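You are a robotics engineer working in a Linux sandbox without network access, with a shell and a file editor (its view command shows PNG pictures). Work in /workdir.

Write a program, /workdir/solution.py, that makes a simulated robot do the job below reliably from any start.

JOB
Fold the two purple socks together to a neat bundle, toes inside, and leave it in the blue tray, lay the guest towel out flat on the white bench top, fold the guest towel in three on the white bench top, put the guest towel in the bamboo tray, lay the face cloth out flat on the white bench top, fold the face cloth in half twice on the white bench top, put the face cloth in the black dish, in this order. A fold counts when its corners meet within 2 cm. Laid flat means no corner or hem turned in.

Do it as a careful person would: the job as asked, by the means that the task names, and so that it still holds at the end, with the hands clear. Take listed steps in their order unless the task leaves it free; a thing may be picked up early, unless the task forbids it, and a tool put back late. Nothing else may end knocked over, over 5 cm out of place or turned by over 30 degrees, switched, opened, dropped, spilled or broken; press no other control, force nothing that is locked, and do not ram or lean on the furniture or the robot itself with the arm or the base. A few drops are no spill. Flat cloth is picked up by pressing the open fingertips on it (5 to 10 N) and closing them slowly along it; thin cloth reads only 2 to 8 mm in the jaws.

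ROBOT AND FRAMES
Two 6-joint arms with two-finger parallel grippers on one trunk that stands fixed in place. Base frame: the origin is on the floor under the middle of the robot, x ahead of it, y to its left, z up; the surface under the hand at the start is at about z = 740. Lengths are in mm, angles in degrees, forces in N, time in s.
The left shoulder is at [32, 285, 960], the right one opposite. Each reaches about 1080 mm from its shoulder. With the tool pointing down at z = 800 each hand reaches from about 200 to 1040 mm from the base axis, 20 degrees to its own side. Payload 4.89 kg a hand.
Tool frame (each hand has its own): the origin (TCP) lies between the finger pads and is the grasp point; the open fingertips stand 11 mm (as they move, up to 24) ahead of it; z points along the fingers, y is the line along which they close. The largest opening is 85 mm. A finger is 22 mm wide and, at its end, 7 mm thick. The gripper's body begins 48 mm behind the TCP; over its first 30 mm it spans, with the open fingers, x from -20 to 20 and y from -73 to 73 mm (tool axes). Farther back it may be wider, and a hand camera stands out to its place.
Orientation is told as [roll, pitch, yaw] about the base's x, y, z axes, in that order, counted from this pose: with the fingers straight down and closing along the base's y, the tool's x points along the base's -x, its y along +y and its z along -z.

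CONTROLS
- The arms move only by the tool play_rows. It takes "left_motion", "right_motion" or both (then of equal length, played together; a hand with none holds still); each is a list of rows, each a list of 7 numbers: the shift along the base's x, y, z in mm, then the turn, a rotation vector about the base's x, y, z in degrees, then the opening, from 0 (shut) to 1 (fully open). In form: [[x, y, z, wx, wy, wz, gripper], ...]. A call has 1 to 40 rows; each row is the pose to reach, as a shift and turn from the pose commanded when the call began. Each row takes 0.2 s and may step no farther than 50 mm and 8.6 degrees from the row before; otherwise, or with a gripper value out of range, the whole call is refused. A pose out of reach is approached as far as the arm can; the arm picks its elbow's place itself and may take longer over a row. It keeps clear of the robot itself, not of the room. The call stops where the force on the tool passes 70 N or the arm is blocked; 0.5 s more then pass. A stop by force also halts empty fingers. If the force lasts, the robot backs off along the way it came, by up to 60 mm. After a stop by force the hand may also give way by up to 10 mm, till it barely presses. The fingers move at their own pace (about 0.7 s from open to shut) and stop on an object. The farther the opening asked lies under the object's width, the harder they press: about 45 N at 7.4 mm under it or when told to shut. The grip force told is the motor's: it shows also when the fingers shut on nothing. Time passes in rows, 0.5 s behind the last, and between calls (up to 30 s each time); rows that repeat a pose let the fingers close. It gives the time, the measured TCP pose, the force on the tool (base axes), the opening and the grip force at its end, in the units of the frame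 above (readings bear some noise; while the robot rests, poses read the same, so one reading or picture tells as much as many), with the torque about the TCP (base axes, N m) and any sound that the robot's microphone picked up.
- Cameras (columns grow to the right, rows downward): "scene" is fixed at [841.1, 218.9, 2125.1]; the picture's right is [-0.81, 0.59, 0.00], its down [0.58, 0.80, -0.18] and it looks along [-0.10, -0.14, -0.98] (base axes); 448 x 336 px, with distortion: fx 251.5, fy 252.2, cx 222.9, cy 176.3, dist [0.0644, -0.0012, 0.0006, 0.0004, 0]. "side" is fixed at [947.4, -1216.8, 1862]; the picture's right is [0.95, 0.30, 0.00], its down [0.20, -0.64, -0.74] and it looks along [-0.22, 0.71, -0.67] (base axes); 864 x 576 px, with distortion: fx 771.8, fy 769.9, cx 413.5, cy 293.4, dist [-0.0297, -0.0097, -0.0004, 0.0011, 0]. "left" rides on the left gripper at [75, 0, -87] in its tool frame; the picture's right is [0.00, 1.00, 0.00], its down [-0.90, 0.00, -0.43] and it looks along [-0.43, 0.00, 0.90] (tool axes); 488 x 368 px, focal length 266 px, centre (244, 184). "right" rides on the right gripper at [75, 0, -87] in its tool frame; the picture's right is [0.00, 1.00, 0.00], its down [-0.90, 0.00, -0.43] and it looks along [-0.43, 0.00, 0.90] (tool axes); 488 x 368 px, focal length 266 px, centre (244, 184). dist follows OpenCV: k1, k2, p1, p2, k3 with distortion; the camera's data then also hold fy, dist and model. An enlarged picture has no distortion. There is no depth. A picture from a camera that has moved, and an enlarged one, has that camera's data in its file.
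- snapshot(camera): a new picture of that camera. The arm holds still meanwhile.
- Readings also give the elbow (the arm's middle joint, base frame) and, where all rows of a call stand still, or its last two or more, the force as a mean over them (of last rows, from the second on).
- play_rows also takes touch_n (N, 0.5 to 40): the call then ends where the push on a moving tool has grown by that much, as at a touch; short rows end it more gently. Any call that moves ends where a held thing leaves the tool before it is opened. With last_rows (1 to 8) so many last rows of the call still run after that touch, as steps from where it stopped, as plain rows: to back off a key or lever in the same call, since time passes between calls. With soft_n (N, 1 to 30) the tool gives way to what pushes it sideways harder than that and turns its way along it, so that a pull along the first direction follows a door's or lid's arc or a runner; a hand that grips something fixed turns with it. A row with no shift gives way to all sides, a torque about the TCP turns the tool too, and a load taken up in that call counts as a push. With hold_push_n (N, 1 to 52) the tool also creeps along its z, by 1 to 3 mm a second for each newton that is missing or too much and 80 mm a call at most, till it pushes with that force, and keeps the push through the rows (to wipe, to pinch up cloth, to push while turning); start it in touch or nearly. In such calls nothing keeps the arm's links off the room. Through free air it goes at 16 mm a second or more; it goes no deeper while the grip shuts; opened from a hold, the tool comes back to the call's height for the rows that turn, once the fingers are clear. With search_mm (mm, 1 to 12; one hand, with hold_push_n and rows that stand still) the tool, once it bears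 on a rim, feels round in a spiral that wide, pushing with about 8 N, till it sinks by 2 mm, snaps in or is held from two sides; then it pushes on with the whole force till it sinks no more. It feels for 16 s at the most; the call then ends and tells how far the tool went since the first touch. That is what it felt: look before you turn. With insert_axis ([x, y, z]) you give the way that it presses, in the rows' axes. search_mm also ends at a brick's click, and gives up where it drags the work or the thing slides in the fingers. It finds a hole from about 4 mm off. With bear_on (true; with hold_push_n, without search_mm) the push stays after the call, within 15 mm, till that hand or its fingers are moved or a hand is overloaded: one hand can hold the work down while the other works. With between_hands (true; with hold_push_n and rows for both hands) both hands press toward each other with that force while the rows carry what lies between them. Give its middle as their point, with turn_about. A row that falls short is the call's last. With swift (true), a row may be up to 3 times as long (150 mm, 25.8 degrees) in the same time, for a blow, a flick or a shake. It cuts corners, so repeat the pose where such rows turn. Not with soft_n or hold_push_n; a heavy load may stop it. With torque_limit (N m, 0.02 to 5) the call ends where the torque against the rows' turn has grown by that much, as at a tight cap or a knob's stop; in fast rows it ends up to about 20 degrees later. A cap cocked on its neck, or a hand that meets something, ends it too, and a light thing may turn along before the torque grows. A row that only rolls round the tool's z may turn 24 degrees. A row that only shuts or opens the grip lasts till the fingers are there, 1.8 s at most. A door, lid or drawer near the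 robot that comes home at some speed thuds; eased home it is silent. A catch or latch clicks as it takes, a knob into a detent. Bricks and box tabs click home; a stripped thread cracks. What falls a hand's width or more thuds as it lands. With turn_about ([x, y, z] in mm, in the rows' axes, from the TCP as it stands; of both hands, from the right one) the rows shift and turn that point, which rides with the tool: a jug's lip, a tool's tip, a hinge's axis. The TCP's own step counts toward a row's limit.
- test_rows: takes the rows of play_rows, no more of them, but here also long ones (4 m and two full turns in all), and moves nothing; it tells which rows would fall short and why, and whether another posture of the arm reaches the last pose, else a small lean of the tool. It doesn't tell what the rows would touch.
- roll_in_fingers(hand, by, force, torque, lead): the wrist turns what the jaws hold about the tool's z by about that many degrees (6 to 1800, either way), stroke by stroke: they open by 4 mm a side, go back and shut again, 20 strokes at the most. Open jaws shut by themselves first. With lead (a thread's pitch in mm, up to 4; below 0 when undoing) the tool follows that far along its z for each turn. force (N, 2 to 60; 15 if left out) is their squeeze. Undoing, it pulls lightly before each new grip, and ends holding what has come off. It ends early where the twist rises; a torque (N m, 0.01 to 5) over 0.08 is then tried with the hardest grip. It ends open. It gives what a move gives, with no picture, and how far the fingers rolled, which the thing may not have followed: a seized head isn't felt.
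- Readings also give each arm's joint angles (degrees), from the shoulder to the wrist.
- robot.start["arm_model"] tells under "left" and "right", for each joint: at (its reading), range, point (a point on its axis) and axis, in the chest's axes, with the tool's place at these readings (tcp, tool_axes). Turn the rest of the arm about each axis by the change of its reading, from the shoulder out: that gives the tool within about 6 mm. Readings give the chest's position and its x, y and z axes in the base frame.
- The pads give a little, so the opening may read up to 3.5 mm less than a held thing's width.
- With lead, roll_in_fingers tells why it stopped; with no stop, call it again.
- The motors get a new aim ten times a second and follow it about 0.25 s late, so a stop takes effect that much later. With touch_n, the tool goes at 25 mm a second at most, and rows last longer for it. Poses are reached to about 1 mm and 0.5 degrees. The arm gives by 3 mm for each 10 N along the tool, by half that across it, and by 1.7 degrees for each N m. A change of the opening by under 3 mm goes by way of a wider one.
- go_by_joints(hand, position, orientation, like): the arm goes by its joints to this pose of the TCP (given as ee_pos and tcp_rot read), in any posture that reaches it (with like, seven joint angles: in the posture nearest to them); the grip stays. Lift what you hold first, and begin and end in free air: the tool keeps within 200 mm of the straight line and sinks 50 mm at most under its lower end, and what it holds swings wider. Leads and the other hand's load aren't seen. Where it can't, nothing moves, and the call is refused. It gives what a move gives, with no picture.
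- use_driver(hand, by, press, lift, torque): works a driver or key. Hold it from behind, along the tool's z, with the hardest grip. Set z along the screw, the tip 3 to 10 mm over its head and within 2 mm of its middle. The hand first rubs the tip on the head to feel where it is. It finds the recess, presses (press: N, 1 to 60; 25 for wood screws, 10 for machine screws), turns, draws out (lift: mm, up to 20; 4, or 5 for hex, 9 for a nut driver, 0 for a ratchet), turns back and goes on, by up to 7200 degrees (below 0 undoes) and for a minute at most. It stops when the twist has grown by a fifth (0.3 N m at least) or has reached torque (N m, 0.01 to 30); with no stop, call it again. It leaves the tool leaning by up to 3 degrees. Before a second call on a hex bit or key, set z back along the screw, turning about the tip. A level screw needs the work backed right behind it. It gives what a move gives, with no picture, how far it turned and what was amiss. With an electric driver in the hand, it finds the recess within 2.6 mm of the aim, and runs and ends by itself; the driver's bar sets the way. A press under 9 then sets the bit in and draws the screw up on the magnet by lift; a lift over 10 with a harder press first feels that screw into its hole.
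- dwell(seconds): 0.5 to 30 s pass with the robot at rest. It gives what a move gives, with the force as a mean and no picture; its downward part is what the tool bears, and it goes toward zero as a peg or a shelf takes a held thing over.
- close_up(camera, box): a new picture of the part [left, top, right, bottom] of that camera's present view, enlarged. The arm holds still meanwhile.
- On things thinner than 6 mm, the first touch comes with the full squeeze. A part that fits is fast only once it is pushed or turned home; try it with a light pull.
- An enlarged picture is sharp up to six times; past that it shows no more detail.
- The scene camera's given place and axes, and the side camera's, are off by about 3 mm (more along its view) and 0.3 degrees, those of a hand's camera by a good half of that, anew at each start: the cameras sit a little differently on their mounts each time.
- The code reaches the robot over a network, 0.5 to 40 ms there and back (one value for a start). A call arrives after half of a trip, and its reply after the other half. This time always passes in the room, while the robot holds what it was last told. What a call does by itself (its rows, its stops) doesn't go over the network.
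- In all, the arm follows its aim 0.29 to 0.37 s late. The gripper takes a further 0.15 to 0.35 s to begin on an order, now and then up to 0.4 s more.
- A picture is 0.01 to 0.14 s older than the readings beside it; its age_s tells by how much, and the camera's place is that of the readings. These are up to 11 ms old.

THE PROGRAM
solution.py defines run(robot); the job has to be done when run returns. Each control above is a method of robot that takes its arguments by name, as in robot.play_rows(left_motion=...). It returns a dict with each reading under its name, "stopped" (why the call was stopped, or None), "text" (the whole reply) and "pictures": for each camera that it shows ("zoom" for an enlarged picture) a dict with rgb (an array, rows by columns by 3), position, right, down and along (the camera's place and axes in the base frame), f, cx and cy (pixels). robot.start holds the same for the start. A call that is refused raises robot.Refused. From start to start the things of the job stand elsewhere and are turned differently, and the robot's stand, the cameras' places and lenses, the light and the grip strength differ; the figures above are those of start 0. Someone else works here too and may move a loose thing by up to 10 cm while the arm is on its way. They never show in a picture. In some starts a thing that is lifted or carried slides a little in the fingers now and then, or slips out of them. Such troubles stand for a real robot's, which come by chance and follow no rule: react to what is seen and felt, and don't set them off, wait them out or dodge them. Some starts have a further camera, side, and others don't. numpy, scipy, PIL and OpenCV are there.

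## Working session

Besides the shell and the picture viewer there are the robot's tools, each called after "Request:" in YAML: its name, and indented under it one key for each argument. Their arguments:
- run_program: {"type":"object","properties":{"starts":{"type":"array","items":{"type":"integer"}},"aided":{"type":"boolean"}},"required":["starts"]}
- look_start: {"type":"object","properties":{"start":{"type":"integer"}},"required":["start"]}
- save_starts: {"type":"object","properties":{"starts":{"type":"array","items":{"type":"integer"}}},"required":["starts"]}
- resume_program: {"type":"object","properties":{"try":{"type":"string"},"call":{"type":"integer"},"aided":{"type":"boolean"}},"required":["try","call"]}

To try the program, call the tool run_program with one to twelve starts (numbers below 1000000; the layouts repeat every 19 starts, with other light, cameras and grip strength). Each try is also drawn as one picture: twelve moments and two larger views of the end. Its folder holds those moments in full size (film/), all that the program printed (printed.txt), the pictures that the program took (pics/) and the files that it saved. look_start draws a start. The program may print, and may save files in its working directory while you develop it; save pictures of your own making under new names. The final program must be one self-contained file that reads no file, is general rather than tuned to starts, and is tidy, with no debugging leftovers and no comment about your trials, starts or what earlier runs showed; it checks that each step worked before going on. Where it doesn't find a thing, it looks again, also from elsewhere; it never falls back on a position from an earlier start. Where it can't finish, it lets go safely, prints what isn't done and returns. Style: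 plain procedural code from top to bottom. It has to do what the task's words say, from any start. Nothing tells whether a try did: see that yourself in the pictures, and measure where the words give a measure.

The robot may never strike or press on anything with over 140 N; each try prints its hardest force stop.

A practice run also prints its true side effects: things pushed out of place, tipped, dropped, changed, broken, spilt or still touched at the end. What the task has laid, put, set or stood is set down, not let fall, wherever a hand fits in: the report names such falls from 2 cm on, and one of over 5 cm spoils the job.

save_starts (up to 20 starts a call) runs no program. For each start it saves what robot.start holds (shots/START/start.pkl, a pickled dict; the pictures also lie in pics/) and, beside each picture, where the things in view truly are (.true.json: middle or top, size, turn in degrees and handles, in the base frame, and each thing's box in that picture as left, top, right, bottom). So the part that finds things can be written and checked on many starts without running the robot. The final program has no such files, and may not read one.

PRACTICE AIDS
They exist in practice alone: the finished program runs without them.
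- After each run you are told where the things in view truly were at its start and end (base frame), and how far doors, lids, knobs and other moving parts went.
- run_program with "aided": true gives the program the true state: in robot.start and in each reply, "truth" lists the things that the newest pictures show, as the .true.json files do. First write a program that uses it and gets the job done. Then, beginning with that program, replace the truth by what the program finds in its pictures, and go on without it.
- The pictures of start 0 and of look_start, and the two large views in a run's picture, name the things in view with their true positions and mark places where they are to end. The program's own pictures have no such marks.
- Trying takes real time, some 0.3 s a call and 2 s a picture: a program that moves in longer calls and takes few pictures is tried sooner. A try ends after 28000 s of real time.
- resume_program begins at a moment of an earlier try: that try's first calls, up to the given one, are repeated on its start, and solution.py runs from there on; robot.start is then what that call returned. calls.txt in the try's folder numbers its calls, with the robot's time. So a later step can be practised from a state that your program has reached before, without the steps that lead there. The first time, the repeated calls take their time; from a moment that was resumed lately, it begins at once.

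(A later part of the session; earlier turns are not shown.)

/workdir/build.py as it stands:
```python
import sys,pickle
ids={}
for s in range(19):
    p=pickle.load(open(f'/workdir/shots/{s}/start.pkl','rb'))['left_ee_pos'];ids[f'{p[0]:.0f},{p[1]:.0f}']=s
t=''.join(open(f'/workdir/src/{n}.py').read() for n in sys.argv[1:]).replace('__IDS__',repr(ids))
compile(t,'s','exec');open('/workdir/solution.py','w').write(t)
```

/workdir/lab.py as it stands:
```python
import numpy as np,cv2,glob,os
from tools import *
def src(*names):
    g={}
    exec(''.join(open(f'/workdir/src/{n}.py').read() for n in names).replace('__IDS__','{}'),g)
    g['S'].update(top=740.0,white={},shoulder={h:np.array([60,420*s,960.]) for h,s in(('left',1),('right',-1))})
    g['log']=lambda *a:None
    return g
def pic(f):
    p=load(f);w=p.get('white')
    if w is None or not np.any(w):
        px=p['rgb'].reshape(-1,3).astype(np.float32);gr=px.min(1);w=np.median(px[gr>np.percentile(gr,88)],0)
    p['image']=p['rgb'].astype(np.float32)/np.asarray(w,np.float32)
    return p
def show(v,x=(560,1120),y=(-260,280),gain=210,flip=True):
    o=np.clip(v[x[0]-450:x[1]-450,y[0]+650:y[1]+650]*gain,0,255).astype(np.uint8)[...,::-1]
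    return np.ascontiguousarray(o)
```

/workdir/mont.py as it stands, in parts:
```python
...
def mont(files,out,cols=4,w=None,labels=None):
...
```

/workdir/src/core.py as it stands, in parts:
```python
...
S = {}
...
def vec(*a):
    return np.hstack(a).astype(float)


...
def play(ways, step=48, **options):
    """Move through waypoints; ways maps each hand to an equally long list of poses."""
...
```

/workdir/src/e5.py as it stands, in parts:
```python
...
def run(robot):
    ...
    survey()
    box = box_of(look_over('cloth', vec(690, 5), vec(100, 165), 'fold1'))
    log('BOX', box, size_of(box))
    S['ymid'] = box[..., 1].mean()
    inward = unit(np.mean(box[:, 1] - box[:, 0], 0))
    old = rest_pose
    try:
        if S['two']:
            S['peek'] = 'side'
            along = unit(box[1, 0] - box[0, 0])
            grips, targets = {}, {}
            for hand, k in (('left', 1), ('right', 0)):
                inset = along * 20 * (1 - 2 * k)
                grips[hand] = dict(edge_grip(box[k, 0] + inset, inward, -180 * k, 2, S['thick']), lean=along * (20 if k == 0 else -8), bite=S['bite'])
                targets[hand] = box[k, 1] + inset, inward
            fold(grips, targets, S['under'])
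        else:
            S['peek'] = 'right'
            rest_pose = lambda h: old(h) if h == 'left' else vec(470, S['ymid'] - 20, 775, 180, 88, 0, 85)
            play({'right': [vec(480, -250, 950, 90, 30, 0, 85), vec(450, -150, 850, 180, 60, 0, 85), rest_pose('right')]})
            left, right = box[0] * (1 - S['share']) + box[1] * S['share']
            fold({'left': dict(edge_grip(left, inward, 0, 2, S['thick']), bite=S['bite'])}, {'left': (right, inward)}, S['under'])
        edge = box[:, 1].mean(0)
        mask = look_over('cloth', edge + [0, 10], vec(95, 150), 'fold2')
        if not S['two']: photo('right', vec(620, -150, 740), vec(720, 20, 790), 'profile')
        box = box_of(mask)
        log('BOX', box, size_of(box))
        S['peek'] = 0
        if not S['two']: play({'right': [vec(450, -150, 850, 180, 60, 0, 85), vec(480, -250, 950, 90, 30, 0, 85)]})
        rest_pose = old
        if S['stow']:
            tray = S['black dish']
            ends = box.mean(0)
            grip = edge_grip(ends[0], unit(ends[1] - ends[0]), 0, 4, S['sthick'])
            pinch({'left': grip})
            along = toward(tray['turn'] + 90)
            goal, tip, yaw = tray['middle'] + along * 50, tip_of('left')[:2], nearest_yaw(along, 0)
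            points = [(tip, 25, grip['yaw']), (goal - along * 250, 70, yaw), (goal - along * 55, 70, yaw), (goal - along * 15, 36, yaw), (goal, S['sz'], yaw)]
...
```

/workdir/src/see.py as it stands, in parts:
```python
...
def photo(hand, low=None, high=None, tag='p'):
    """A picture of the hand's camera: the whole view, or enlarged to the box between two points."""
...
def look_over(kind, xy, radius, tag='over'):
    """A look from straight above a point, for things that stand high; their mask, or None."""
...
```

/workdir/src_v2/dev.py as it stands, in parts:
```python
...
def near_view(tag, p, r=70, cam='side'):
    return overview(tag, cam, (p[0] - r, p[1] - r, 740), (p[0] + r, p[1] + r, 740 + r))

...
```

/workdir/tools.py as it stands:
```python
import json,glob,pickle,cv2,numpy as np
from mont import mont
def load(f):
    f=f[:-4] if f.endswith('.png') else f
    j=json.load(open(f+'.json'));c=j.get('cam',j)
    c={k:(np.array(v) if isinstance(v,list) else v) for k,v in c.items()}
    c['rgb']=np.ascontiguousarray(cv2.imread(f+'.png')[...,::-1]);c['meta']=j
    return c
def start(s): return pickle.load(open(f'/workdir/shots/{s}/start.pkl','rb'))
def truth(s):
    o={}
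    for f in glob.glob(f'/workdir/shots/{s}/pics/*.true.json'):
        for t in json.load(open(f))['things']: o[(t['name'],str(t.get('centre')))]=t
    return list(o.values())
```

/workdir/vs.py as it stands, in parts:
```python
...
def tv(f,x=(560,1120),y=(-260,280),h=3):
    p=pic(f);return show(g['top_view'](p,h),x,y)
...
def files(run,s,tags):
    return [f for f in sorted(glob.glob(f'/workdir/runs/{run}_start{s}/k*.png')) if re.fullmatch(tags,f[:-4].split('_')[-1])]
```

```bash
cd /workdir; cat d5.py; cat mock.py; cat lg.sh; python - <<'E'
import pickle
for s in range(19):
    p=pickle.load(open(f'shots/{s}/start.pkl','rb')); print(s, list(p['pictures']))
E
cat vs.py; cat mont.py
```

```text
from mock import *
import mock
def scene(g,w):
    import inspect
    f=[f for f in inspect.stack() if f.function=='look_over']
    tag=f[0].frame.f_locals['tag'] if f else 'fold1'
    return [({'fold1':rect(690,10,135,270),'fold2':rect(690,-57,135,135),'tray':rect(708,313,135,135)}[tag],4,COL['cloth'])]
for t in (162,179):
    init=Mock.__init__
    def i2(s,*a,t=t,init=init): init(s,*a);s.start['time_s']=t
    Mock.__init__=i2;dry(5,scene);Mock.__init__=init;print(open('/tmp/dry/log.txt').read()[-300:])
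"""dry run: ideal arms, rendered flat shapes; checks code, reach and clearance"""
import sys,os,numpy as np,cv2,pickle,kin
from scipy.spatial.transform import Rotation as Rot
class Refused(Exception):pass
class Mock:
    Refused=Refused
    def __init__(s,start,scene):
        s.start=pickle.load(open(f'/workdir/shots/{start}/start.pkl','rb'));s.scene=scene;s.t=0;s.bad={};s.calls=0
        s.p={h:np.array(s.start[h+'_ee_pos'],float) for h in('left','right')};s.R={h:kin.R0.copy() for h in s.p};s.o={h:1. for h in s.p}
        s.q={h:kin.ik(h,s.p[h],s.R[h])[0] for h in s.p};s.f={h:0 for h in s.p}
    def reply(s,stopped=None,pics={}):
        r={'time_s':s.t,'stopped':stopped,'text':'','pictures':pics};s.calls+=1
        for h in s.p:
            q=s.q[h]
            r.update({h+'_ee_pos':s.p[h].tolist(),h+'_tcp_rot':Rot.from_matrix(s.R[h]@kin.R0).as_euler('xyz',degrees=True).tolist(),h+'_wrist_force':[0,0,s.f[h]],h+'_width':max(4,s.o[h]*85),h+'_grasp_force':40,h+'_joint angles':[q[0],q[1],0,q[2],q[3],q[4],q[5]]})
        return r
    def note(s,k,v):
        import traceback
        w='>'.join(f.name for f in traceback.extract_stack() if f.filename=='sol' and f.name not in('play','carry','run','carry_apart'))
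        s.bad[(w,k)]=min(v,s.bad.get((w,k),1e9))
    def play_rows(s,left_motion=None,right_motion=None,touch_n=None,**o):
        M={h:np.array(m) for h,m in(('left',left_motion),('right',right_motion)) if m};n=len(next(iter(M.values())));assert n<=40
        p0=dict(s.p);R0=dict(s.R);k=3 if o.get('swift') else 1
        for h in M:s.f[h]=0
        for i in range(n):
            for h,m in M.items():
                p=p0[h]+m[i,:3];R=Rot.from_rotvec(m[i,3:6],degrees=True).as_matrix()@R0[h]
                assert np.linalg.norm(p-s.p[h])<=50*k and np.degrees(Rot.from_matrix(R@s.R[h].T).magnitude())<=8.6*k,'step'
                s.p[h],s.R[h],s.o[h]=p,R,m[i,6];s.q[h],e=kin.ik(h,p,R,s.q[h],1)
                if e>2:s.note(h+' reach',-round(e))
                for c,a,b in kin.clear(h,s.q[h]):
                    if c<12 and not(a=='grip' and b in('basket','trays')):s.note(f'{h} {a} {b}',c)
            A,B=kin.body('left',s.q['left']),kin.body('right',s.q['right'])
            c,a,b=min((round(np.linalg.norm(u[0]-v[0])-u[1]-v[1]),a,b) for a,u in A.items() for b,v in B.items())
            if c<25:s.note(f'arms {a} {b}',c)
            s.t+=.2
            if touch_n and any(m[-1,2]<-3 and (s.p[h]+s.R[h][:,2]*22)[2]<746+s.o[h]*40*abs(s.R[h][2,1])+9*abs(s.R[h][2,0]) or (m[-1,2]<-3 and i==n-1) for h,m in M.items()):
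                for h in M:s.f[h]=2.5
                s.t+=.5;return s.reply('touch as much as')
        s.t+=.5;return s.reply()
    def dwell(s,seconds):s.t+=seconds;return s.reply()
    def pic(s,camera,box=(0,0,488,368)):
        h=camera if camera in s.p else 'left';R=s.R[h];z=488/(box[2]-box[0])
        c={'position':s.p[h]+R@[75,0,-87],'right':R[:,1],'down':R@[-.903,0,-.43],'along':R@[-.43,0,.903],'f':266*z,'cx':(244-box[0])*z,'cy':(184-box[1])*z}
        im=np.full((368,488,3),(40,25,20),np.uint8)
        import traceback
        where=[f.name for f in traceback.extract_stack() if f.filename=='sol']
        for poly,zz,col in s.scene(where):
            d=np.c_[poly,np.full(len(poly),740+zz)]-c['position'];dep=np.maximum(d@c['along'],30)
            uv=np.c_[c['cx']+c['f']*(d@c['right'])/dep,c['cy']+c['f']*(d@c['down'])/dep]-.5
            cv2.fillPoly(im,[np.int32(uv*16)],col,cv2.LINE_AA,4)
        return dict(c,rgb=im)
    def snapshot(s,camera):return s.reply(pics={camera:s.pic(camera)})
    def close_up(s,camera,box):return s.reply(pics={'zoom':s.pic(camera,box if camera in s.p else (0,0,488,368))})
def rect(x,y,a,b,t=0):
    u=np.array([np.cos(np.radians(t)),np.sin(np.radians(t))]);return np.array([x,y])+np.array([(-a,-b),(a,-b),(a,b),(-a,b)])/2@np.array([u,[-u[1],u[0]]])
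COL={'sock':(120,60,150),'towel':(40,130,120),'cloth':(200,155,50)}
BASE=[(rect(583+178+355*i,-562+149+297*j,356,298),0,(200,200,200)) for i in range(2) for j in range(4)]+[(rect(800,-370,335,300,3),65,(110,85,65)),(rect(708,313,180,180),22,(40,40,42)),(rect(716,530,170,170,3),32,(60,110,190)),(rect(940,435,210,340,-2),26,(170,128,70))]
def dry(start,scene,pre=None):
    os.makedirs('/tmp/dry',exist_ok=True);os.chdir('/tmp/dry');os.system('rm -f *')
    g={};exec(compile(open('/workdir/solution.py').read(),'sol','exec'),g)
    m=Mock(start,lambda w:BASE+scene(g,w))
    if pre:pre(g)
    g['run'](m)
    for k,v in m.bad.items():print('  !',k,v)
    print('sim s',round(m.t),'calls',m.calls);return g
#!/bin/bash
# lg.sh run starts...
r=$1; shift
for s in "$@"; do echo "== $s $(head -1 runs/${r}_start$s/log.txt | cut -c7-)"; tail -n +2 runs/${r}_start$s/log.txt | grep -vE "touch|tray \{|dish \{|basket \{|front |laid|apex" | sed -E 's/\/[0-9]+:/:/; s/PINCH (l|r)[a-z]+ f [-0-9.]+/\1/; s/, inward: \[[^]]*\]//g; s/, index: [0-9]+//g; s/(stretch \w+ [0-9.]+).*\] /\1 /; s/the cloth slipped or.*/SLIP/; s/the fingers shut on nothing/EMPTY/; s/\.0\b//g; s/, /,/g; s/\[\{name.*//' | cut -c1-170 | tr '\n' '|' ; echo; done
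0 ['scene', 'right', 'left', 'side']
1 ['scene', 'right', 'left', 'side']
2 ['scene', 'right', 'left', 'side']
3 ['scene', 'right', 'left', 'side']
4 ['scene', 'right', 'left', 'side']
5 ['scene', 'right', 'left', 'side']
6 ['scene', 'right', 'left', 'side']
7 ['scene', 'right', 'left', 'side']
8 ['scene', 'right', 'left', 'side']
9 ['scene', 'right', 'left', 'side']
10 ['scene', 'right', 'left', 'side']
11 ['scene', 'right', 'left', 'side']
12 ['scene', 'right', 'left', 'side']
13 ['scene', 'right', 'left', 'side']
14 ['scene', 'right', 'left', 'side']
15 ['scene', 'right', 'left', 'side']
16 ['scene', 'right', 'left', 'side']
17 ['scene', 'right', 'left', 'side']
18 ['scene', 'right', 'left', 'side']
from lab import *
import sys,re
g=src('core','see')
def tv(f,x=(560,1120),y=(-260,280),h=3):
    p=pic(f);return show(g['top_view'](p,h),x,y)
def auto(f,kind,r=230):
    p=pic(f);v=g['top_view'](p,3);b=g['blobs'](g['colour_mask'](v,kind),1500)
    c=np.clip(np.argwhere(b[0]).mean(0) if b else [300,650],r,[800-r,1350-r]).astype(int)
    return np.ascontiguousarray(np.clip(v[c[0]-r:c[0]+r,c[1]-r:c[1]+r]*215,0,255).astype(np.uint8)[...,::-1])
def files(run,s,tags):
    return [f for f in sorted(glob.glob(f'/workdir/runs/{run}_start{s}/k*.png')) if re.fullmatch(tags,f[:-4].split('_')[-1])]
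import sys,cv2,numpy as np
def mont(files,out,cols=4,w=None,labels=None):
    ims=[cv2.imread(f) if isinstance(f,str) else f for f in files]
    if w is None: w=ims[0].shape[1]
    h=int(ims[0].shape[0]*w/ims[0].shape[1])
    o=[]
    for i,m in enumerate(ims):
        m=cv2.resize(m,(w,h),interpolation=cv2.INTER_AREA if m.shape[1]>w else cv2.INTER_CUBIC)
        t=labels[i] if labels else (files[i].split('/')[-1][:-4] if isinstance(files[i],str) else str(i))
        cv2.putText(m,t,(3,14),0,0.45,(0,0,0),3);cv2.putText(m,t,(3,14),0,0.45,(255,255,255),1)
        o.append(m)
    while len(o)%cols:o.append(np.zeros_like(o[0]))
    cv2.imwrite(out,np.vstack([np.hstack(o[i:i+cols]) for i in range(0,len(o),cols)]))
if __name__=='__main__':
    mont(sys.argv[4:],sys.argv[1],int(sys.argv[2]),int(sys.argv[3]))
```

```bash
cd /workdir; python - <<'E'
s=open('src/e5.py').read()
a=s.index("            S['peek'] = 'right'\n"); b=s.index("            left, right = box[0]")
s=s[:a]+"            S['peek'] = 'side'\n"+s[b:]
s=s.replace("        if not S['two']: photo('right', vec(620, -150, 740), vec(720, 20, 790), 'profile')\n","        near_view('after', box.mean((0, 1)) + [0, -60], 110)\n")
s=s.replace("        if not S['two']: play({'right': [vec(450, -150, 850, 180, 60, 0, 85), vec(480, -250, 950, 90, 30, 0, 85)]})\n","")
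s=s.replace("mask = look_over('cloth', edge + [0, 10], vec(95, 150), 'fold2')","mask = look_over('cloth', edge + [0, 50], vec(95, 130), 'fold2')")
open('src/e5.py','w').write(s)
E
python build.py core see grip socks flat folds dev e5 v5; python d5.py
```

```text
  ! ('fold>pinch', 'arms w2 w3') 20
sim s 37 calls 32
 -91.0, 759.0]] [[0.0, 0.0, 0.0], [0.0, 0.0, 0.0]]
21s/4: BOX [[[623.1, 10.0], [623.1, -124.0]], [[757.0, 10.0], [757.0, -124.0]]] [133.9, 134.0]
26s/4: touch left [690.0, -8.0, 742.8] 2.5 felt 3.5 lean [-0.0, -9.0]
28s/4: PINCH left f 0.0 w 4 40
32s/5: in tray [708.0, 363.0, 762.0] [0.0, 0.0, 0.0]

sim s 37 calls 31
s/2: laid [[690.0, -91.0, 767.0]] [[0.0, 0.0, 0.0]]
20s/3: BOX [[[623.1, 10.0], [623.1, -124.0]], [[757.0, 10.0], [757.0, -124.0]]] [133.9, 134.0]
25s/3: touch left [690.0, -8.0, 742.8] 2.5 felt 3.5 lean [0.0, -9.0]
27s/4: PINCH left f 0.0 w 4 40
31s/4: in tray [708.0, 363.0, 762.0] [0.0, 0.0, 0.0]
```

Request:
resume_program:
  try: "007_start5"
  call: 81
  aided: true

```text
start 5: the program ran to its end; ended at 223 s after 32 calls; force stops 0; side effects: bed sock on the floor; bed sock on the floor; picture: runs/008_start5/film.png
truly, at the start (base frame, mm): sock tray top [718.0, 524.0, 745.0], turned -89.0 degrees; purple sock middle [928.0, -23.0, 742.0]; purple sock middle [717.0, -5.0, 742.0]; guest towel middle [738.0, -444.0, 777.0]; white bench top top [938.0, 33.0, 740.0], turned -90.0 degrees; bath tray top [933.0, 410.0, 745.0], turned -93.0 degrees; face cloth middle [855.0, -431.0, 767.0]; cloth dish top [708.0, 313.0, 745.0], turned -90.0 degrees; brown laundry basket middle [772.0, -388.0, 772.0], turned -90.0 degrees; black dish middle [708.0, 313.0, 751.0], turned -90.0 degrees
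truly, at the end (base frame, mm): sock tray top [718.0, 524.0, 745.0], turned -89.0 degrees; purple sock middle [440.0, 60.0, 10.0]; purple sock middle [402.0, -161.0, 7.0]; guest towel middle [738.0, -444.0, 777.0]; white bench top top [938.0, 33.0, 740.0], turned -90.0 degrees; bath tray top [933.0, 410.0, 745.0], turned -93.0 degrees; face cloth middle [702.0, 297.0, 758.0]; cloth dish top [708.0, 313.0, 745.0], turned -90.0 degrees; brown laundry basket middle [772.0, -388.0, 772.0], turned -90.0 degrees; black dish middle [708.0, 313.0, 751.0], turned -90.0 degrees; bamboo tray middle [933.0, 410.0, 753.0], turned -93.0 degrees; blue tray middle [718.0, 524.0, 756.0], turned -89.0 degrees
truly, parts that move: room door lever turns from 0 (shut) to 40 (open) degrees: -0 at the start, -0 to -0 on the way, -0 at the end
```

Request:
resume_program:
  try: "007_start7"
  call: 78
  aided: true

```text
start 7: the program ran to its end; ended at 181 s after 9 calls; force stops 0; side effects: bed sock on the floor; bed sock on the floor; face cloth is still touched; picture: runs/009_start7/film.png
truly, at the start (base frame, mm): sock tray top [694.0, 521.0, 745.0], turned -85.0 degrees; purple sock middle [880.0, 8.0, 742.0]; purple sock middle [717.0, 1.0, 743.0]; guest towel middle [854.0, -418.0, 777.0]; white bench top top [938.0, 33.0, 740.0], turned -90.0 degrees; bath tray top [950.0, 431.0, 745.0], turned -97.0 degrees; face cloth middle [972.0, -418.0, 767.0]; cloth dish top [708.0, 313.0, 745.0], turned -90.0 degrees; black dish middle [708.0, 313.0, 751.0], turned -90.0 degrees
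truly, at the end (base frame, mm): sock tray top [694.0, 521.0, 745.0], turned -85.0 degrees; purple sock middle [475.0, 72.0, 12.0]; purple sock middle [461.0, -76.0, 9.0]; guest towel middle [857.0, -427.0, 776.0]; white bench top top [938.0, 33.0, 740.0], turned -90.0 degrees; bath tray top [950.0, 431.0, 745.0], turned -97.0 degrees; face cloth middle [834.0, 0.0, 746.0]; cloth dish top [708.0, 313.0, 745.0], turned -90.0 degrees; black dish middle [708.0, 313.0, 751.0], turned -90.0 degrees; bamboo tray middle [950.0, 431.0, 753.0], turned -97.0 degrees; blue tray middle [694.0, 521.0, 756.0], turned -85.0 degrees
truly, parts that move: room door lever turns from 0 (shut) to 40 (open) degrees: -0 at the start, -0 to -0 on the way, -0 at the end
```

Request:
resume_program:
  try: "007_start9"
  call: 81
  aided: true

```text
start 9: the program crashed; ended at 181 s after 5 calls; force stops 2, the hardest at 84 N; side effects: bed sock on the floor; bed sock on the floor; linen basket was pushed out of place; picture: runs/010_start9/film.png
truly, at the start (base frame, mm): sock tray top [712.0, 520.0, 745.0], turned -84.0 degrees; purple sock middle [718.0, -12.0, 742.0]; purple sock middle [927.0, -12.0, 742.0]; guest towel middle [786.0, -438.0, 777.0]; white bench top top [938.0, 33.0, 740.0], turned -90.0 degrees; bath tray top [945.0, 428.0, 745.0], turned -86.0 degrees; face cloth middle [903.0, -425.0, 767.0]; cloth dish top [708.0, 313.0, 745.0], turned -90.0 degrees; black dish middle [708.0, 313.0, 751.0], turned -90.0 degrees; brown laundry basket middle [821.0, -382.0, 772.0], turned -90.0 degrees
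truly, at the end (base frame, mm): sock tray top [712.0, 520.0, 745.0], turned -84.0 degrees; purple sock middle [484.0, -68.0, 5.0]; purple sock middle [481.0, 56.0, 6.0]; guest towel middle [1167.0, -272.0, 773.0]; white bench top top [938.0, 33.0, 740.0], turned -90.0 degrees; bath tray top [945.0, 428.0, 745.0], turned -86.0 degrees; face cloth middle [1102.0, -160.0, 762.0]; cloth dish top [708.0, 313.0, 745.0], turned -90.0 degrees; black dish middle [708.0, 313.0, 751.0], turned -90.0 degrees
truly, parts that move: room door lever turns from 0 (shut) to 40 (open) degrees: -0 at the start, -0 to -0 on the way, -0 at the end
Traceback (most recent call last):
  File "solution.py", line 1080, in run
    box = box_of(look_over('cloth', vec(690, 5), vec(100, 165), 'fold1'))
  File "solution.py", line 365, in box_of
    return in_order(cv2.boxPoints(cv2.minAreaRect(np.float32(outline(mask)))).astype(float))
                                                             ~~~~~~~^^^^^^
  File "solution.py", line 308, in outline
    contour = max(cv2.findContours(mask.astype(np.uint8), cv2.RETR_EXTERNAL, cv2.CHAIN_APPROX_NONE)[0], key=len)
                                   ^^^^^^^^^^^
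AttributeError: 'NoneType' object has no attribute 'astype'
```

```bash
ls -lt --time-style=full-iso /workdir/runs | head
```

```text
total 184
drwxr-xr-x 4 agent agent 4096 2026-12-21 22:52:48.013157830 +0000 010_start9
drwxr-xr-x 4 agent agent 4096 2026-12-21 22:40:12.269118904 +0000 009_start7
drwxr-xr-x 4 agent agent 4096 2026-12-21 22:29:08.881084736 +0000 008_start5
drwxr-xr-x 4 agent agent 4096 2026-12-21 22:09:44.593024767 +0000 007_start6
drwxr-xr-x 4 agent agent 4096 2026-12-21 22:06:32.597014878 +0000 007_start4
drwxr-xr-x 4 agent agent 4096 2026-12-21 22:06:14.549013949 +0000 007_start2
drwxr-xr-x 4 agent agent 4096 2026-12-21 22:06:12.269013831 +0000 007_start1
drwxr-xr-x 4 agent agent 4096 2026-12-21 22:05:42.161012280 +0000 007_start8
drwxr-xr-x 4 agent agent 4096 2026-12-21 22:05:36.309011979 +0000 007_start3
```

```bash
cd /workdir; for r in 008_start5 009_start7 010_start9; do echo == $r; cat runs/$r/log.txt | cut -c1-220; ls runs/$r; done; cat runs/010_start9/calls.txt | cut -c1-200 | tail -12; grep -n "" runs/007_start9/calls.txt | sed -n '1,12p' | cut -c1-200
```

```text
== 008_start5
179s/0: 178.7 {under: 22, release: 45, back: 30}
182s/5: blue tray {middle: [715.0, 523.0], turn: 1.0, mirror: 1, share: 1.0}
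182s/5: bamboo tray {middle: [927.0, 407.0], turn: -3.2, mirror: 1, share: 1.0}
182s/6: black dish {middle: [704.0, 313.0], turn: 0.0, mirror: 1, share: 1.0}
182s/7: basket {middle: [770.0, -386.0], turn: 0.0, mirror: 1, share: 1.0}
182s/7: front 576.0 gap [-236.0, 223.0]
186s/12: BOX [[[607.3, 138.8], [619.6, -139.7]], [[744.3, 144.9], [756.7, -133.6]]] [137.2, 278.8]
191s/20: touch left [675.4, 122.2, 741.2] 3.3 felt 2.2 lean [0.5, -7.3]
194s/29: PINCH left f 12.5 w 8.7 25.5
197s/49: laid [[687.8, -104.2, 763.6]] [[0.7, -0.4, 0.1]]
204s/72: BOX [[[610.2, 5.8], [614.8, -141.8]], [[751.3, 10.2], [755.9, -137.5]]] [141.2, 147.7]
209s/80: touch left [682.8, -10.2, 746.3] 2.4 felt 7.0 lean [0.2, -8.9]
212s/88: PINCH left f 7.7 w 8.9 26.7
216s/105: in tray [704.3, 363.1, 760.1] [-0.6, 0.2, 4.6]
calls.txt
film
film.png
k001_survey.json
k001_survey.png
k002_survey.json
k002_survey.png
k003_fold1.json
k003_fold1.png
k004_pinched.json
k004_pinched.png
k005_laid.json
k005_laid.png
k006_open.json
k006_open.png
k007_wiped.json
k007_wiped.png
k008_fold2.json
k008_fold2.png
k009_after.json
k009_after.png
k010_in.json
k010_in.png
k011_open.json
k011_open.png
k012_wiped.json
k012_wiped.png
k013_tray.json
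k013_tray.png
log.txt
pics
printed.txt
solution.py
== 009_start7
164s/0: 164.5 {two: 1, under: 14, release: 40}
168s/7: blue tray {middle: [692.0, 518.0], turn: 4.8, mirror: 1, share: 1.0}
168s/7: bamboo tray {middle: [946.0, 427.0], turn: -7.2, mirror: 1, share: 1.0}
168s/7: black dish {middle: [706.0, 312.0], turn: 0.0, mirror: 1, share: 1.0}
168s/10: basket {middle: [899.0, -377.0], turn: -8.0, mirror: 1, share: 1.0}
168s/10: front 580.0 gap [-205.1, 222.0]
172s/15: BOX [[[701.0, 144.1], [727.3, -165.5]], [[904.0, 161.4], [930.3, -148.2]]] [203.7, 310.7]
177s/27: touch left [884.4, 146.3, 740.9] 0.6 felt 1.0 lean [-7.8, -7.8]
179s/34: touch right [722.5, 134.1, 741.0] 1.6 felt 1.5 lean [20.5, -5.1]
181s/45: PINCH left f 7.3 w 3.7 33.8
181s/45: PINCH right f 3.8 w 0.0 27.5
181s/45: END the fingers shut on nothing
calls.txt
film
film.png
k001_survey.json
k001_survey.png
k002_survey.json
k002_survey.png
k003_fold1.json
k003_fold1.png
log.txt
pics
printed.txt
solution.py
== 010_start9
172s/0: 172.4 {under: 22, release: 45, back: 30}
176s/7: blue tray {middle: [714.0, 516.0], turn: 4.8, mirror: 1, share: 1.0}
176s/7: bamboo tray {middle: [941.0, 425.0], turn: 4.0, mirror: 1, share: 0.9}
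176s/7: black dish {middle: [709.0, 313.0], turn: 0.8, mirror: 1, share: 1.0}
176s/9: basket {middle: [1038.0, -229.0], turn: 1.5, mirror: 1, share: 0.8}
176s/9: front 578.0 gap [-74.7, 221.8]
calls.txt
film
film.png
k001_survey.json
k001_survey.png
k002_survey.json
k002_survey.png
k003_fold1.json
k003_fold1.png
log.txt
pics
printed.txt
solution.py
75 161.1 s play_rows
76 162.2 s dwell
77 166.1 s play_rows
78 168.4 s play_rows
79 172.3 s play_rows
80 172.3 s snapshot
81 172.4 s close_up
82 176.4 s play_rows
83 176.4 s snapshot
84 177.1 s snapshot
85 180.6 s play_rows
86 180.6 s close_up
1:1 1.7 s play_rows
2:2 1.7 s snapshot
3:3 2.2 s snapshot
4:4 5.5 s play_rows
5:5 5.5 s snapshot
6:6 5.7 s close_up
7:7 10.6 s play_rows
8:8 12.0 s play_rows
9:9 13.5 s play_rows
10:10 26.2 s play_rows
11:11 27.3 s dwell
12:12 31.4 s play_rows
```

View /workdir/runs/010_start9/film.png

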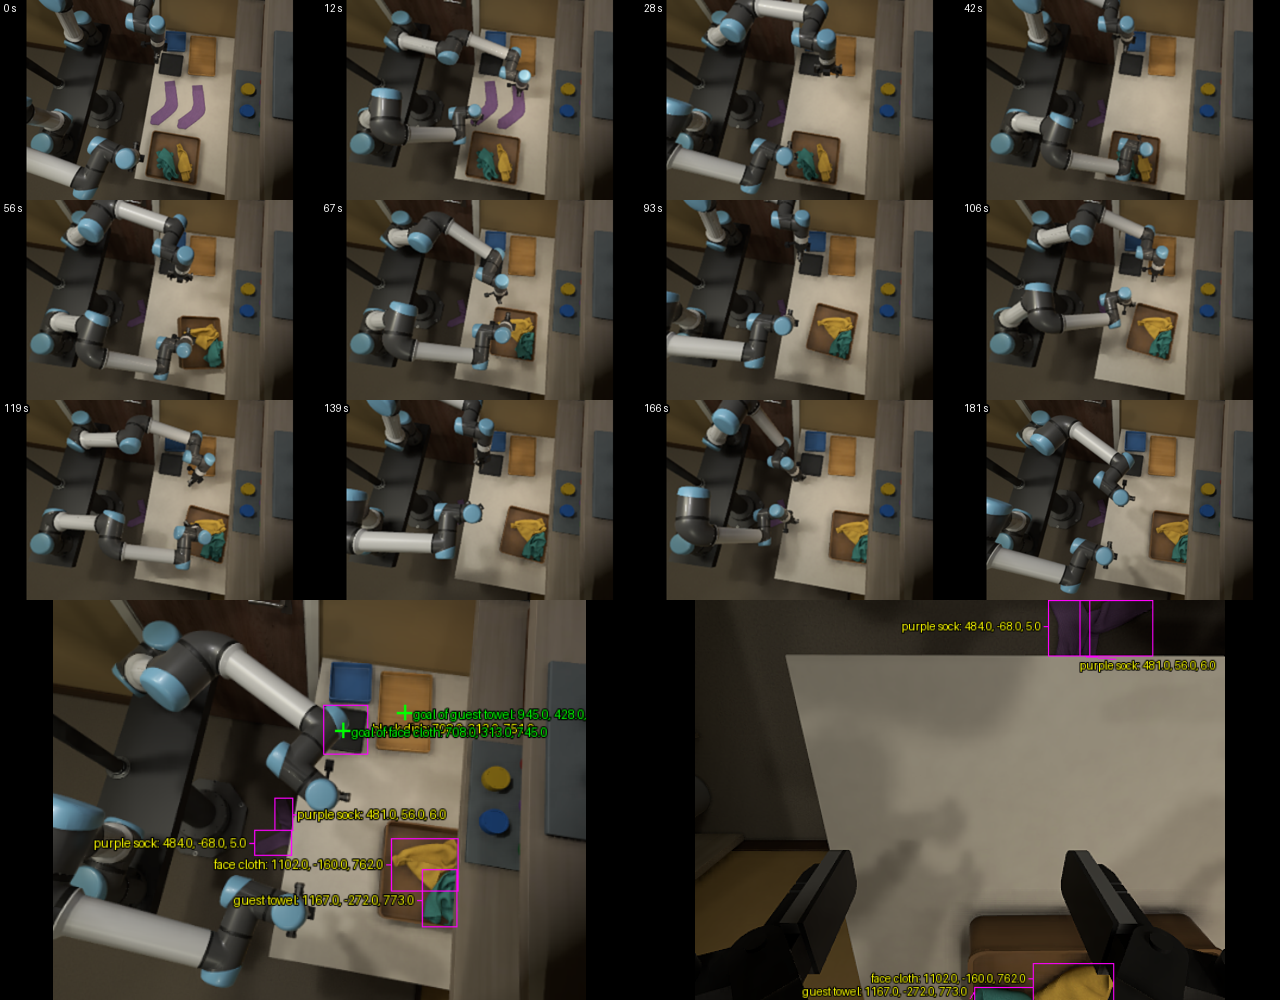

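```bash
cd /workdir; python mont.py v/a.png 4 400 runs/008_start5/k0{03,04,05,06,07,08,09,10,11,12,13}*.png runs/009_start7/k003*.png
```

```text
(no output)
```

View /workdir/v/a.png

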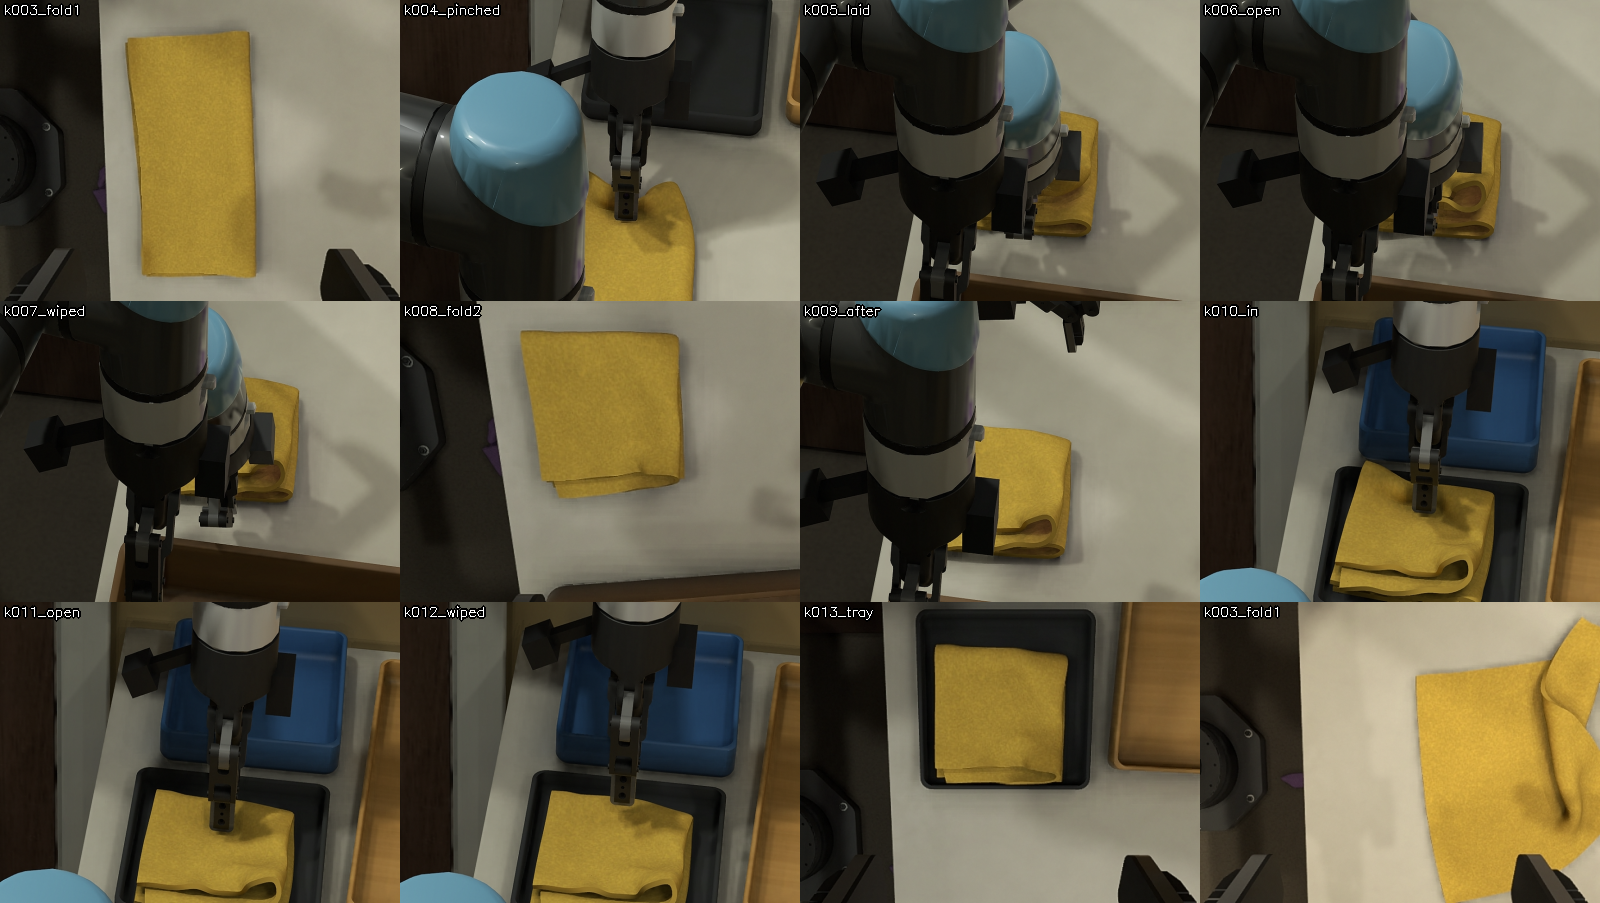

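```bash
cd /workdir; cat lab.py; ls runs | grep 006; cat src_v2/e3.py 2>/dev/null || cat src/e3.py; python - <<'E'
from vs import *
from mont import mont
ims=[];lab=[]
import os
for s in range(19):
    if not os.path.exists(f'runs/006_start{s}'): continue
    fs=files('006',s,'socks|stack')
    for f in fs[:2]:
        ims.append(tv(f,(560,1060),(-260,280)));lab.append(f'{s} '+f[-14:-4])
mont(ims,'v/a.png',6,260,lab)
E
```

```text
import numpy as np,cv2,glob,os
from tools import *
def src(*names):
    g={}
    exec(''.join(open(f'/workdir/src/{n}.py').read() for n in names).replace('__IDS__','{}'),g)
    g['S'].update(top=740.0,white={},shoulder={h:np.array([60,420*s,960.]) for h,s in(('left',1),('right',-1))})
    g['log']=lambda *a:None
    return g
def pic(f):
    p=load(f);w=p.get('white')
    if w is None or not np.any(w):
        px=p['rgb'].reshape(-1,3).astype(np.float32);gr=px.min(1);w=np.median(px[gr>np.percentile(gr,88)],0)
    p['image']=p['rgb'].astype(np.float32)/np.asarray(w,np.float32)
    return p
def show(v,x=(560,1120),y=(-260,280),gain=210,flip=True):
    o=np.clip(v[x[0]-450:x[1]-450,y[0]+650:y[1]+650]*gain,0,255).astype(np.uint8)[...,::-1]
    return np.ascontiguousarray(o)
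006_start0
006_start1
006_start11
006_start13
006_start16
006_start2
006_start3
006_start4
006_start5
006_start6
006_start7
006_start8
def clear_socks():
    for _ in range(3):
        mask = look('sock', tag='left')
        if mask is None: return
        d = cv2.distanceTransform(mask.astype(np.uint8), cv2.DIST_L2, 5)
        p = np.array(np.unravel_index(np.argmax(d), MAP_SHAPE)) + vec(MAP_X, MAP_Y)
        try:
            pinch({'left': {'at': p, 'inward': vec(1, 0), 'yaw': -90, 'opening': 60, 'height': 34}}, 4, 6)
            carry({'left': [tip_at('left', p, 280, -90), tip_at('left', S['blue tray']['middle'], 280, -90, (0, 25)), tip_at('left', S['blue tray']['middle'], 60, -90, (0, 25))]})
            let_go({'left': np.zeros(2)}, 70)
        except Retry: put_down()

STARTS = [0, 1, 2, 3, 4, 5, 6, 7, 8, 11, 13, 16]
def run(robot):
    begin(robot)
    i = STARTS.index(start_id())
    S['pinch'] = [(36, -2, 0, 0), (32, 9, 1, 0), (26, 8, 1, 0), (36, -2, 1, 5)][i % 4]
    S['wipe'], S['back'] = [(45, 0), (0, 25), (0, 0)][i % 3]
    S['parts'] = 3 + (i // 2) % 2 if i < 8 else 4 - (i // 2) % 2
    S['across'], S['wide'] = [(1, 85), (0, 85), (1, 60)][i // 4]
    S['rounds'] = 4
    kind = ['towel', 'cloth'][(i + i // 4) % 2]
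    log({k: S[k] for k in ('pinch', 'wipe', 'back', 'parts', 'across', 'wide')}, kind)
    survey()
    try:
        stow_socks(*bundle_socks())
    except Exception as e:
        import traceback; log('SOCKS', traceback.format_exc()[-300:] if not isinstance(e, Retry) else e); put_down()
    clear_socks()
    try:
        lay_flat(kind)
    except Retry as e:
        log('END', e)
```

View /workdir/v/a.png

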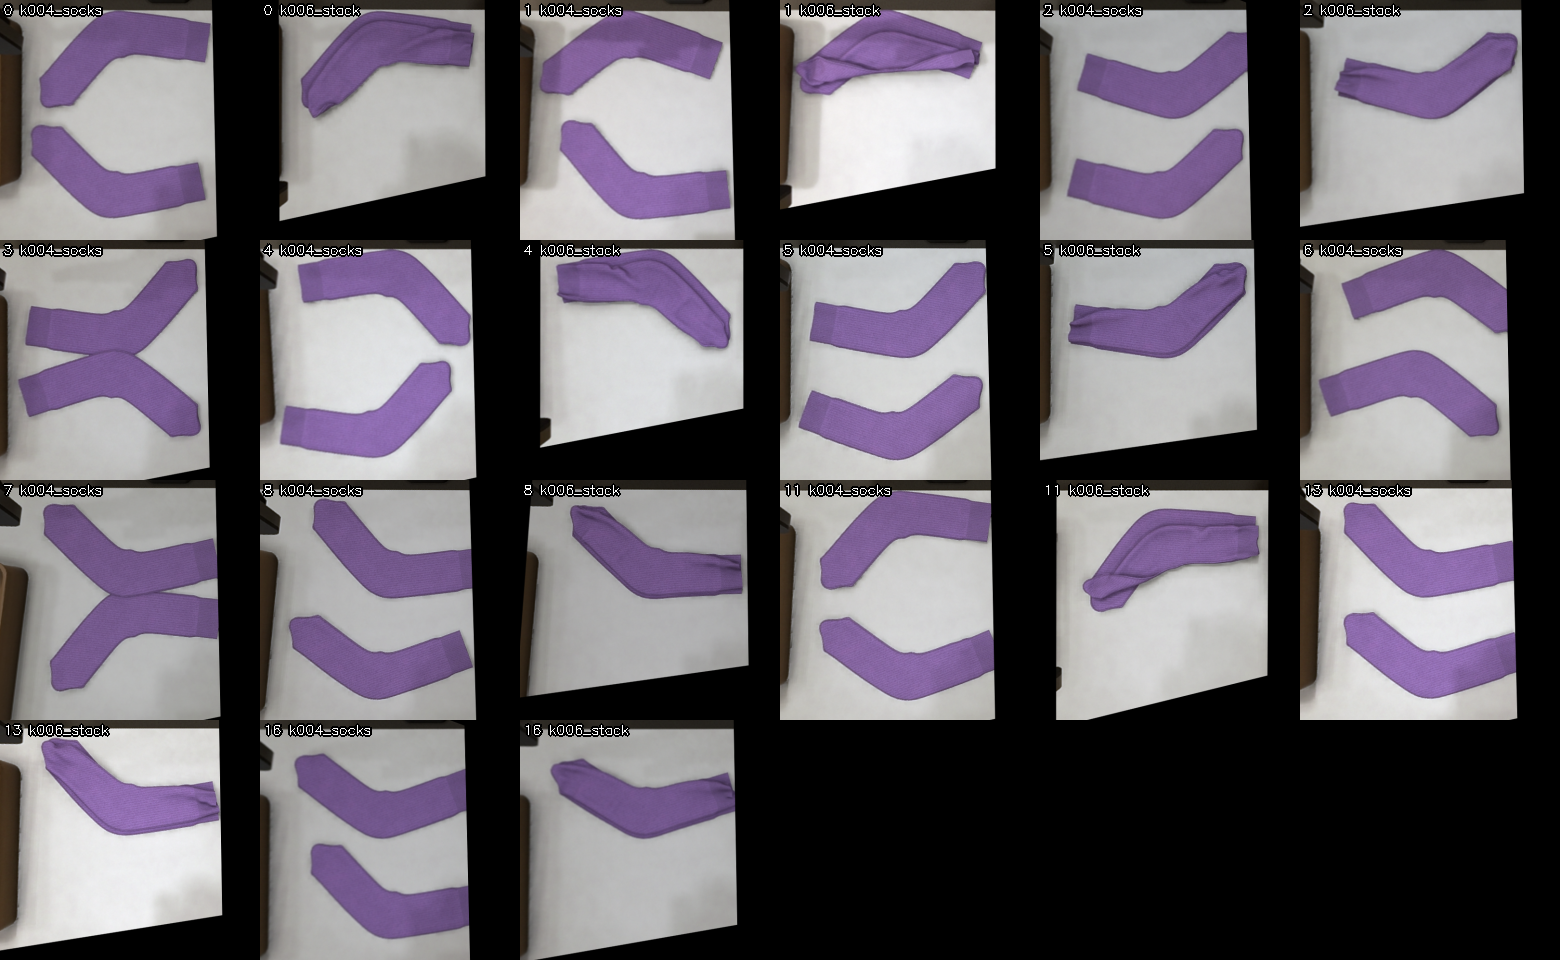

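```bash
cd /workdir; cat src/e4.py; for s in $(ls runs | grep 007 | sed 's/.*start//' | sort -n); do echo "== $s $(head -1 runs/007_start$s/log.txt | cut -c7-)"; grep -E "quad|BOX|length|FLAT|in tray" runs/007_start$s/log.txt | sed -E 's/\/[0-9]+:/:/; s/\[\{name.*//; s/, inward.*flaw/ flaw/; s/, index.*//; s/\.[0-9]\b//g' | cut -c1-150; done
```

```text
def drop_socks():
    for _ in range(3):
        mask = look('sock', tag='left')
        if mask is None: return
        first = find_sock(mask)
        socks = [first] + ([find_sock(mask, first)] if mask.sum() > 45000 else [])
        grips = {}
        for hand, sock in zip(HANDS, socks):
            ends = sorted(([-140, -40], [130, -20]), key=lambda e: -SIDE[hand] * placed(e, sock)[1])
            grips[hand] = {'at': placed(ends[0], sock), 'inward': vec(0, 1), 'yaw': 0, 'opening': 45, 'height': 6}
        try:
            pinch(grips, 3, 4)
        except Retry: pass
        play({h: [tip_at(h, tip_of(h)[:2], 200, 0), tip_at(h, vec(420, 170 * SIDE[h]), 60, 0)] for h in grips})
        play({h: [pose_of(h, opening=70)] * 3 for h in grips})

STARTS = [0, 1, 2, 3, 4, 5, 6, 7, 8, 9, 10, 12]
def run(robot):
    begin(robot)
    i = STARTS.index(start_id())
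    kind = ['towel', 'cloth'][i % 2]
    j = i // 2
    S['opening mm'] = [36, 36, 30][j % 3]
    S['back'] = 22
    S['grab'] = [(36, 1.5, 2), (50, 2.3, 3)][j % 2]
    S['enough'] = {'towel': 440, 'cloth': 315}
    S['share'] = [0.5, 0.4][j // 3]
    S['thick'] = [36, 46][j % 2]
    S['way'], S['hang'] = ([(1, 1), (-1, 1), (1, 0)] if kind == 'towel' else [(1, 0), (1, 1), (1, 0)])[j % 3]
    S['rounds'], S['limit'] = 4, 170
    log(kind, {k: S[k] for k in ('opening mm', 'grab', 'share', 'thick', 'way', 'hang')})
    survey()
    drop_socks()
    try:
        corners = lay_flat(kind)
        if kind == 'towel': stow(kind, fold_in_three(corners), 'bamboo tray')
        else: stow(kind, fold_in_four(corners), 'black dish')
    except Retry as e:
        log('END', e); put_down()

== 0 towel {opening mm: 36, grab: [36, 1.5, 2], share: 0.5, thick: 36, way: 1, hang: 1}
63s: length 266 {at: [966, -111] flaw: 4
102s: length 439 {at: [873, -11] flaw: 0
121s: length 494 {at: [754, -64] flaw: 0
== 1 cloth {opening mm: 36, grab: [36, 1.5, 2], share: 0.5, thick: 36, way: 1, hang: 0}
60s: length 279 {at: [810, -5] flaw: 0
81s: length 372 {at: [765, -75] flaw: 3
144s: length 334 {at: [742, 20] flaw: 0
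188s: quad [[694, -173], [950, -123], [904, 130], [639, 89]] [269, 261, 257, 268] 69657 70203 0
188s: FLAT 1
208s: BOX fold1 [[[621, 84], [697, -181]], [[752, 121], [828, -144]]] [135, 276] 1
226s: BOX fold2 [[[654, -85], [702, -227]], [[797, -37], [845, -178]]] [151, 149] 0
239s: in tray [711, 356, 757] [-0, -3, 13]
244s: BOX tray [[[650, 444], [635, 310]], [[802, 427], [786, 292]]] [152, 135] 0 
== 2 towel {opening mm: 36, grab: [50, 2.3, 3], share: 0.5, thick: 46, way: -1, hang: 1}
64s: length 254 {at: [946, -99] flaw: 3
85s: length 489 {at: [678, -15] flaw: 2
172s: quad [[572, -135], [985, -137], [987, 137], [567, 144]] [280, 412, 275, 419] 116915 116333 1
172s: FLAT 1
193s: BOX fold1 [[[668, 143], [668, -144]], [[955, 143], [955, -144]]] [287, 287] 1
212s: BOX fold2 [[[670, 142], [665, -148]], [[815, 140], [811, -150]]] [145, 291] 1
231s: in tray [932, 318, 752] [0, 0, 2]
236s: BOX tray [[[871, 588], [865, 297]], [[1013, 585], [1007, 295]]] [142, 290] 0 
== 3 cloth {opening mm: 36, grab: [50, 2.3, 3], share: 0.5, thick: 46, way: 1, hang: 1}
63s: length 235 {at: [960, -67] flaw: 0
85s: length 398 {at: [719, -91] flaw: 1
149s: length 348 {at: [801, 59] flaw: 2
== 4 towel {opening mm: 30, grab: [36, 1.5, 2], share: 0.5, thick: 36, way: 1, hang: 0}
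62s: length 285 {at: [833, -10] flaw: 2
84s: length 431 {at: [887, -42] flaw: 0
106s: length 431 {at: [793, 17] flaw: 1
150s: length 544 {at: [725, -109] flaw: 3
== 5 cloth {opening mm: 30, grab: [36, 1.5, 2], share: 0.5, thick: 36, way: 1, hang: 0}
65s: length 296 {at: [837, 17] flaw: 0
86s: length 372 {at: [708, -50] flaw: 0
158s: quad [[621, -133], [893, -135], [892, 135], [619, 137]] [270, 272, 270, 273] 73837 74388 0
158s: FLAT 1
179s: BOX fold1 [[[605, 139], [612, -143]], [[745, 142], [752, -139]]] [140, 282] 1
195s: BOX fold2 [[[601, 7], [599, -142]], [[752, 5], [751, -144]]] [151, 150] 1
208s: in tray [704, 353, 757] [-0, -2, 11]
212s: BOX tray [[[635, 375], [643, 221]], [[779, 382], [787, 229]]] [144, 153] 0 
== 6 towel {opening mm: 36, grab: [50, 2.3, 3], share: 0.4, thick: 46, way: 1, hang: 1}
61s: length 237 {at: [786, -94] flaw: 1
85s: length 490 {at: [713, -46] flaw: 1
163s: length 492 {at: [646, -32] flaw: 2
215s: quad [[706, -178], [1114, -114], [1069, 153], [660, 96]] [278, 412, 271, 412] 112935 113886 1
215s: FLAT 1
237s: BOX fold1 [[[626, 89], [678, -194]], [[908, 140], [960, -143]]] [286, 288] 1
258s: BOX fold2 [[[621, 86], [678, -198]], [[764, 114], [821, -169]]] [146, 290] 1
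276s: in tray [919, 517, 756] [-0, -5, 12]
281s: BOX tray [[[840, 544], [908, 266]], [[980, 578], [1048, 300]]] [143, 286] 1 
== 7 cloth {opening mm: 36, grab: [50, 2.3, 3], share: 0.4, thick: 46, way: 1, hang: 0}
51s: length 311 {at: [737, -2] flaw: 0
73s: length 354 {at: [751, -37] flaw: 0
115s: quad [[626, -83], [892, -133], [949, 112], [700, 177]] [271, 270, 252, 257] 69318 69644 2
143s: quad [[629, -120], [898, -125], [898, 142], [631, 149]] [270, 269, 268, 267] 73021 72908 0
143s: FLAT 1
162s: BOX fold1 [[[613, 147], [626, -136]], [[751, 153], [764, -130]]] [138, 284] 1
180s: BOX fold2 [[[610, 7], [610, -146]], [[763, 6], [763, -146]]] [153, 153] 0
193s: in tray [706, 346, 755] [-0, -2, 13]
198s: BOX tray [[[645, 420], [620, 316]], [[806, 380], [780, 276]]] [165, 106] 0 
== 8 towel {opening mm: 36, grab: [36, 1.5, 2], share: 0.4, thick: 36, way: -1, hang: 1}
60s: length 415 {at: [675, 49] flaw: 0
85s: length 517 {at: [744, -90] flaw: 0
145s: quad [[680, -127], [1077, -144], [1093, 127], [779, 116]] [263, 398, 271, 314] 88766 92616 1
163s: length 504 {at: [726, -62] flaw: 4
217s: quad [[697, -182], [1109, -141], [1084, 124], [666, 95]] [279, 414, 267, 419] 114591 114701 0
== 9 cloth {opening mm: 36, grab: [36, 1.5, 2], share: 0.4, thick: 36, way: 1, hang: 1}
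65s: length 262 {at: [815, -24] flaw: 0
87s: length 333 {at: [715, -3] flaw: 4
136s: quad [[640, -130], [906, -133], [922, 120], [665, 136]] [268, 266, 255, 257] 69003 69242 2
164s: quad [[642, -134], [908, -138], [908, 124], [642, 132]] [267, 266, 262, 266] 71277 71156 0
164s: FLAT 1
184s: BOX fold1 [[[637, 135], [629, -141]], [[774, 131], [766, -145]]] [136, 277] 1
200s: BOX fold2 [[[625, -2], [625, -148]], [[769, -2], [769, -148]]] [144, 146] 0
214s: in tray [708, 354, 757] [-1, -3, 13]
219s: BOX tray [[[653, 447], [628, 316]], [[799, 419], [773, 288]]] [148, 133] 0 
== 10 towel {opening mm: 30, grab: [50, 2.3, 3], share: 0.4, thick: 46, way: 1, hang: 0}
63s: length 250 {at: [860, -91] flaw: 4
83s: length 456 {at: [726, -8] flaw: 0
146s: length 463 {at: [710, -3] flaw: 0
190s: quad [[849, -182], [986, -38], [854, 176], [783, 75]] [265, 199, 251, 124] 39079 37211 1
== 12 cloth {opening mm: 30, grab: [50, 2.3, 3], share: 0.4, thick: 46, way: 1, hang: 0}
64s: length 267 {at: [755, -50] flaw: 0
85s: length 374 {at: [708, -43] flaw: 0
148s: length 403 {at: [681, 64] flaw: 0
```

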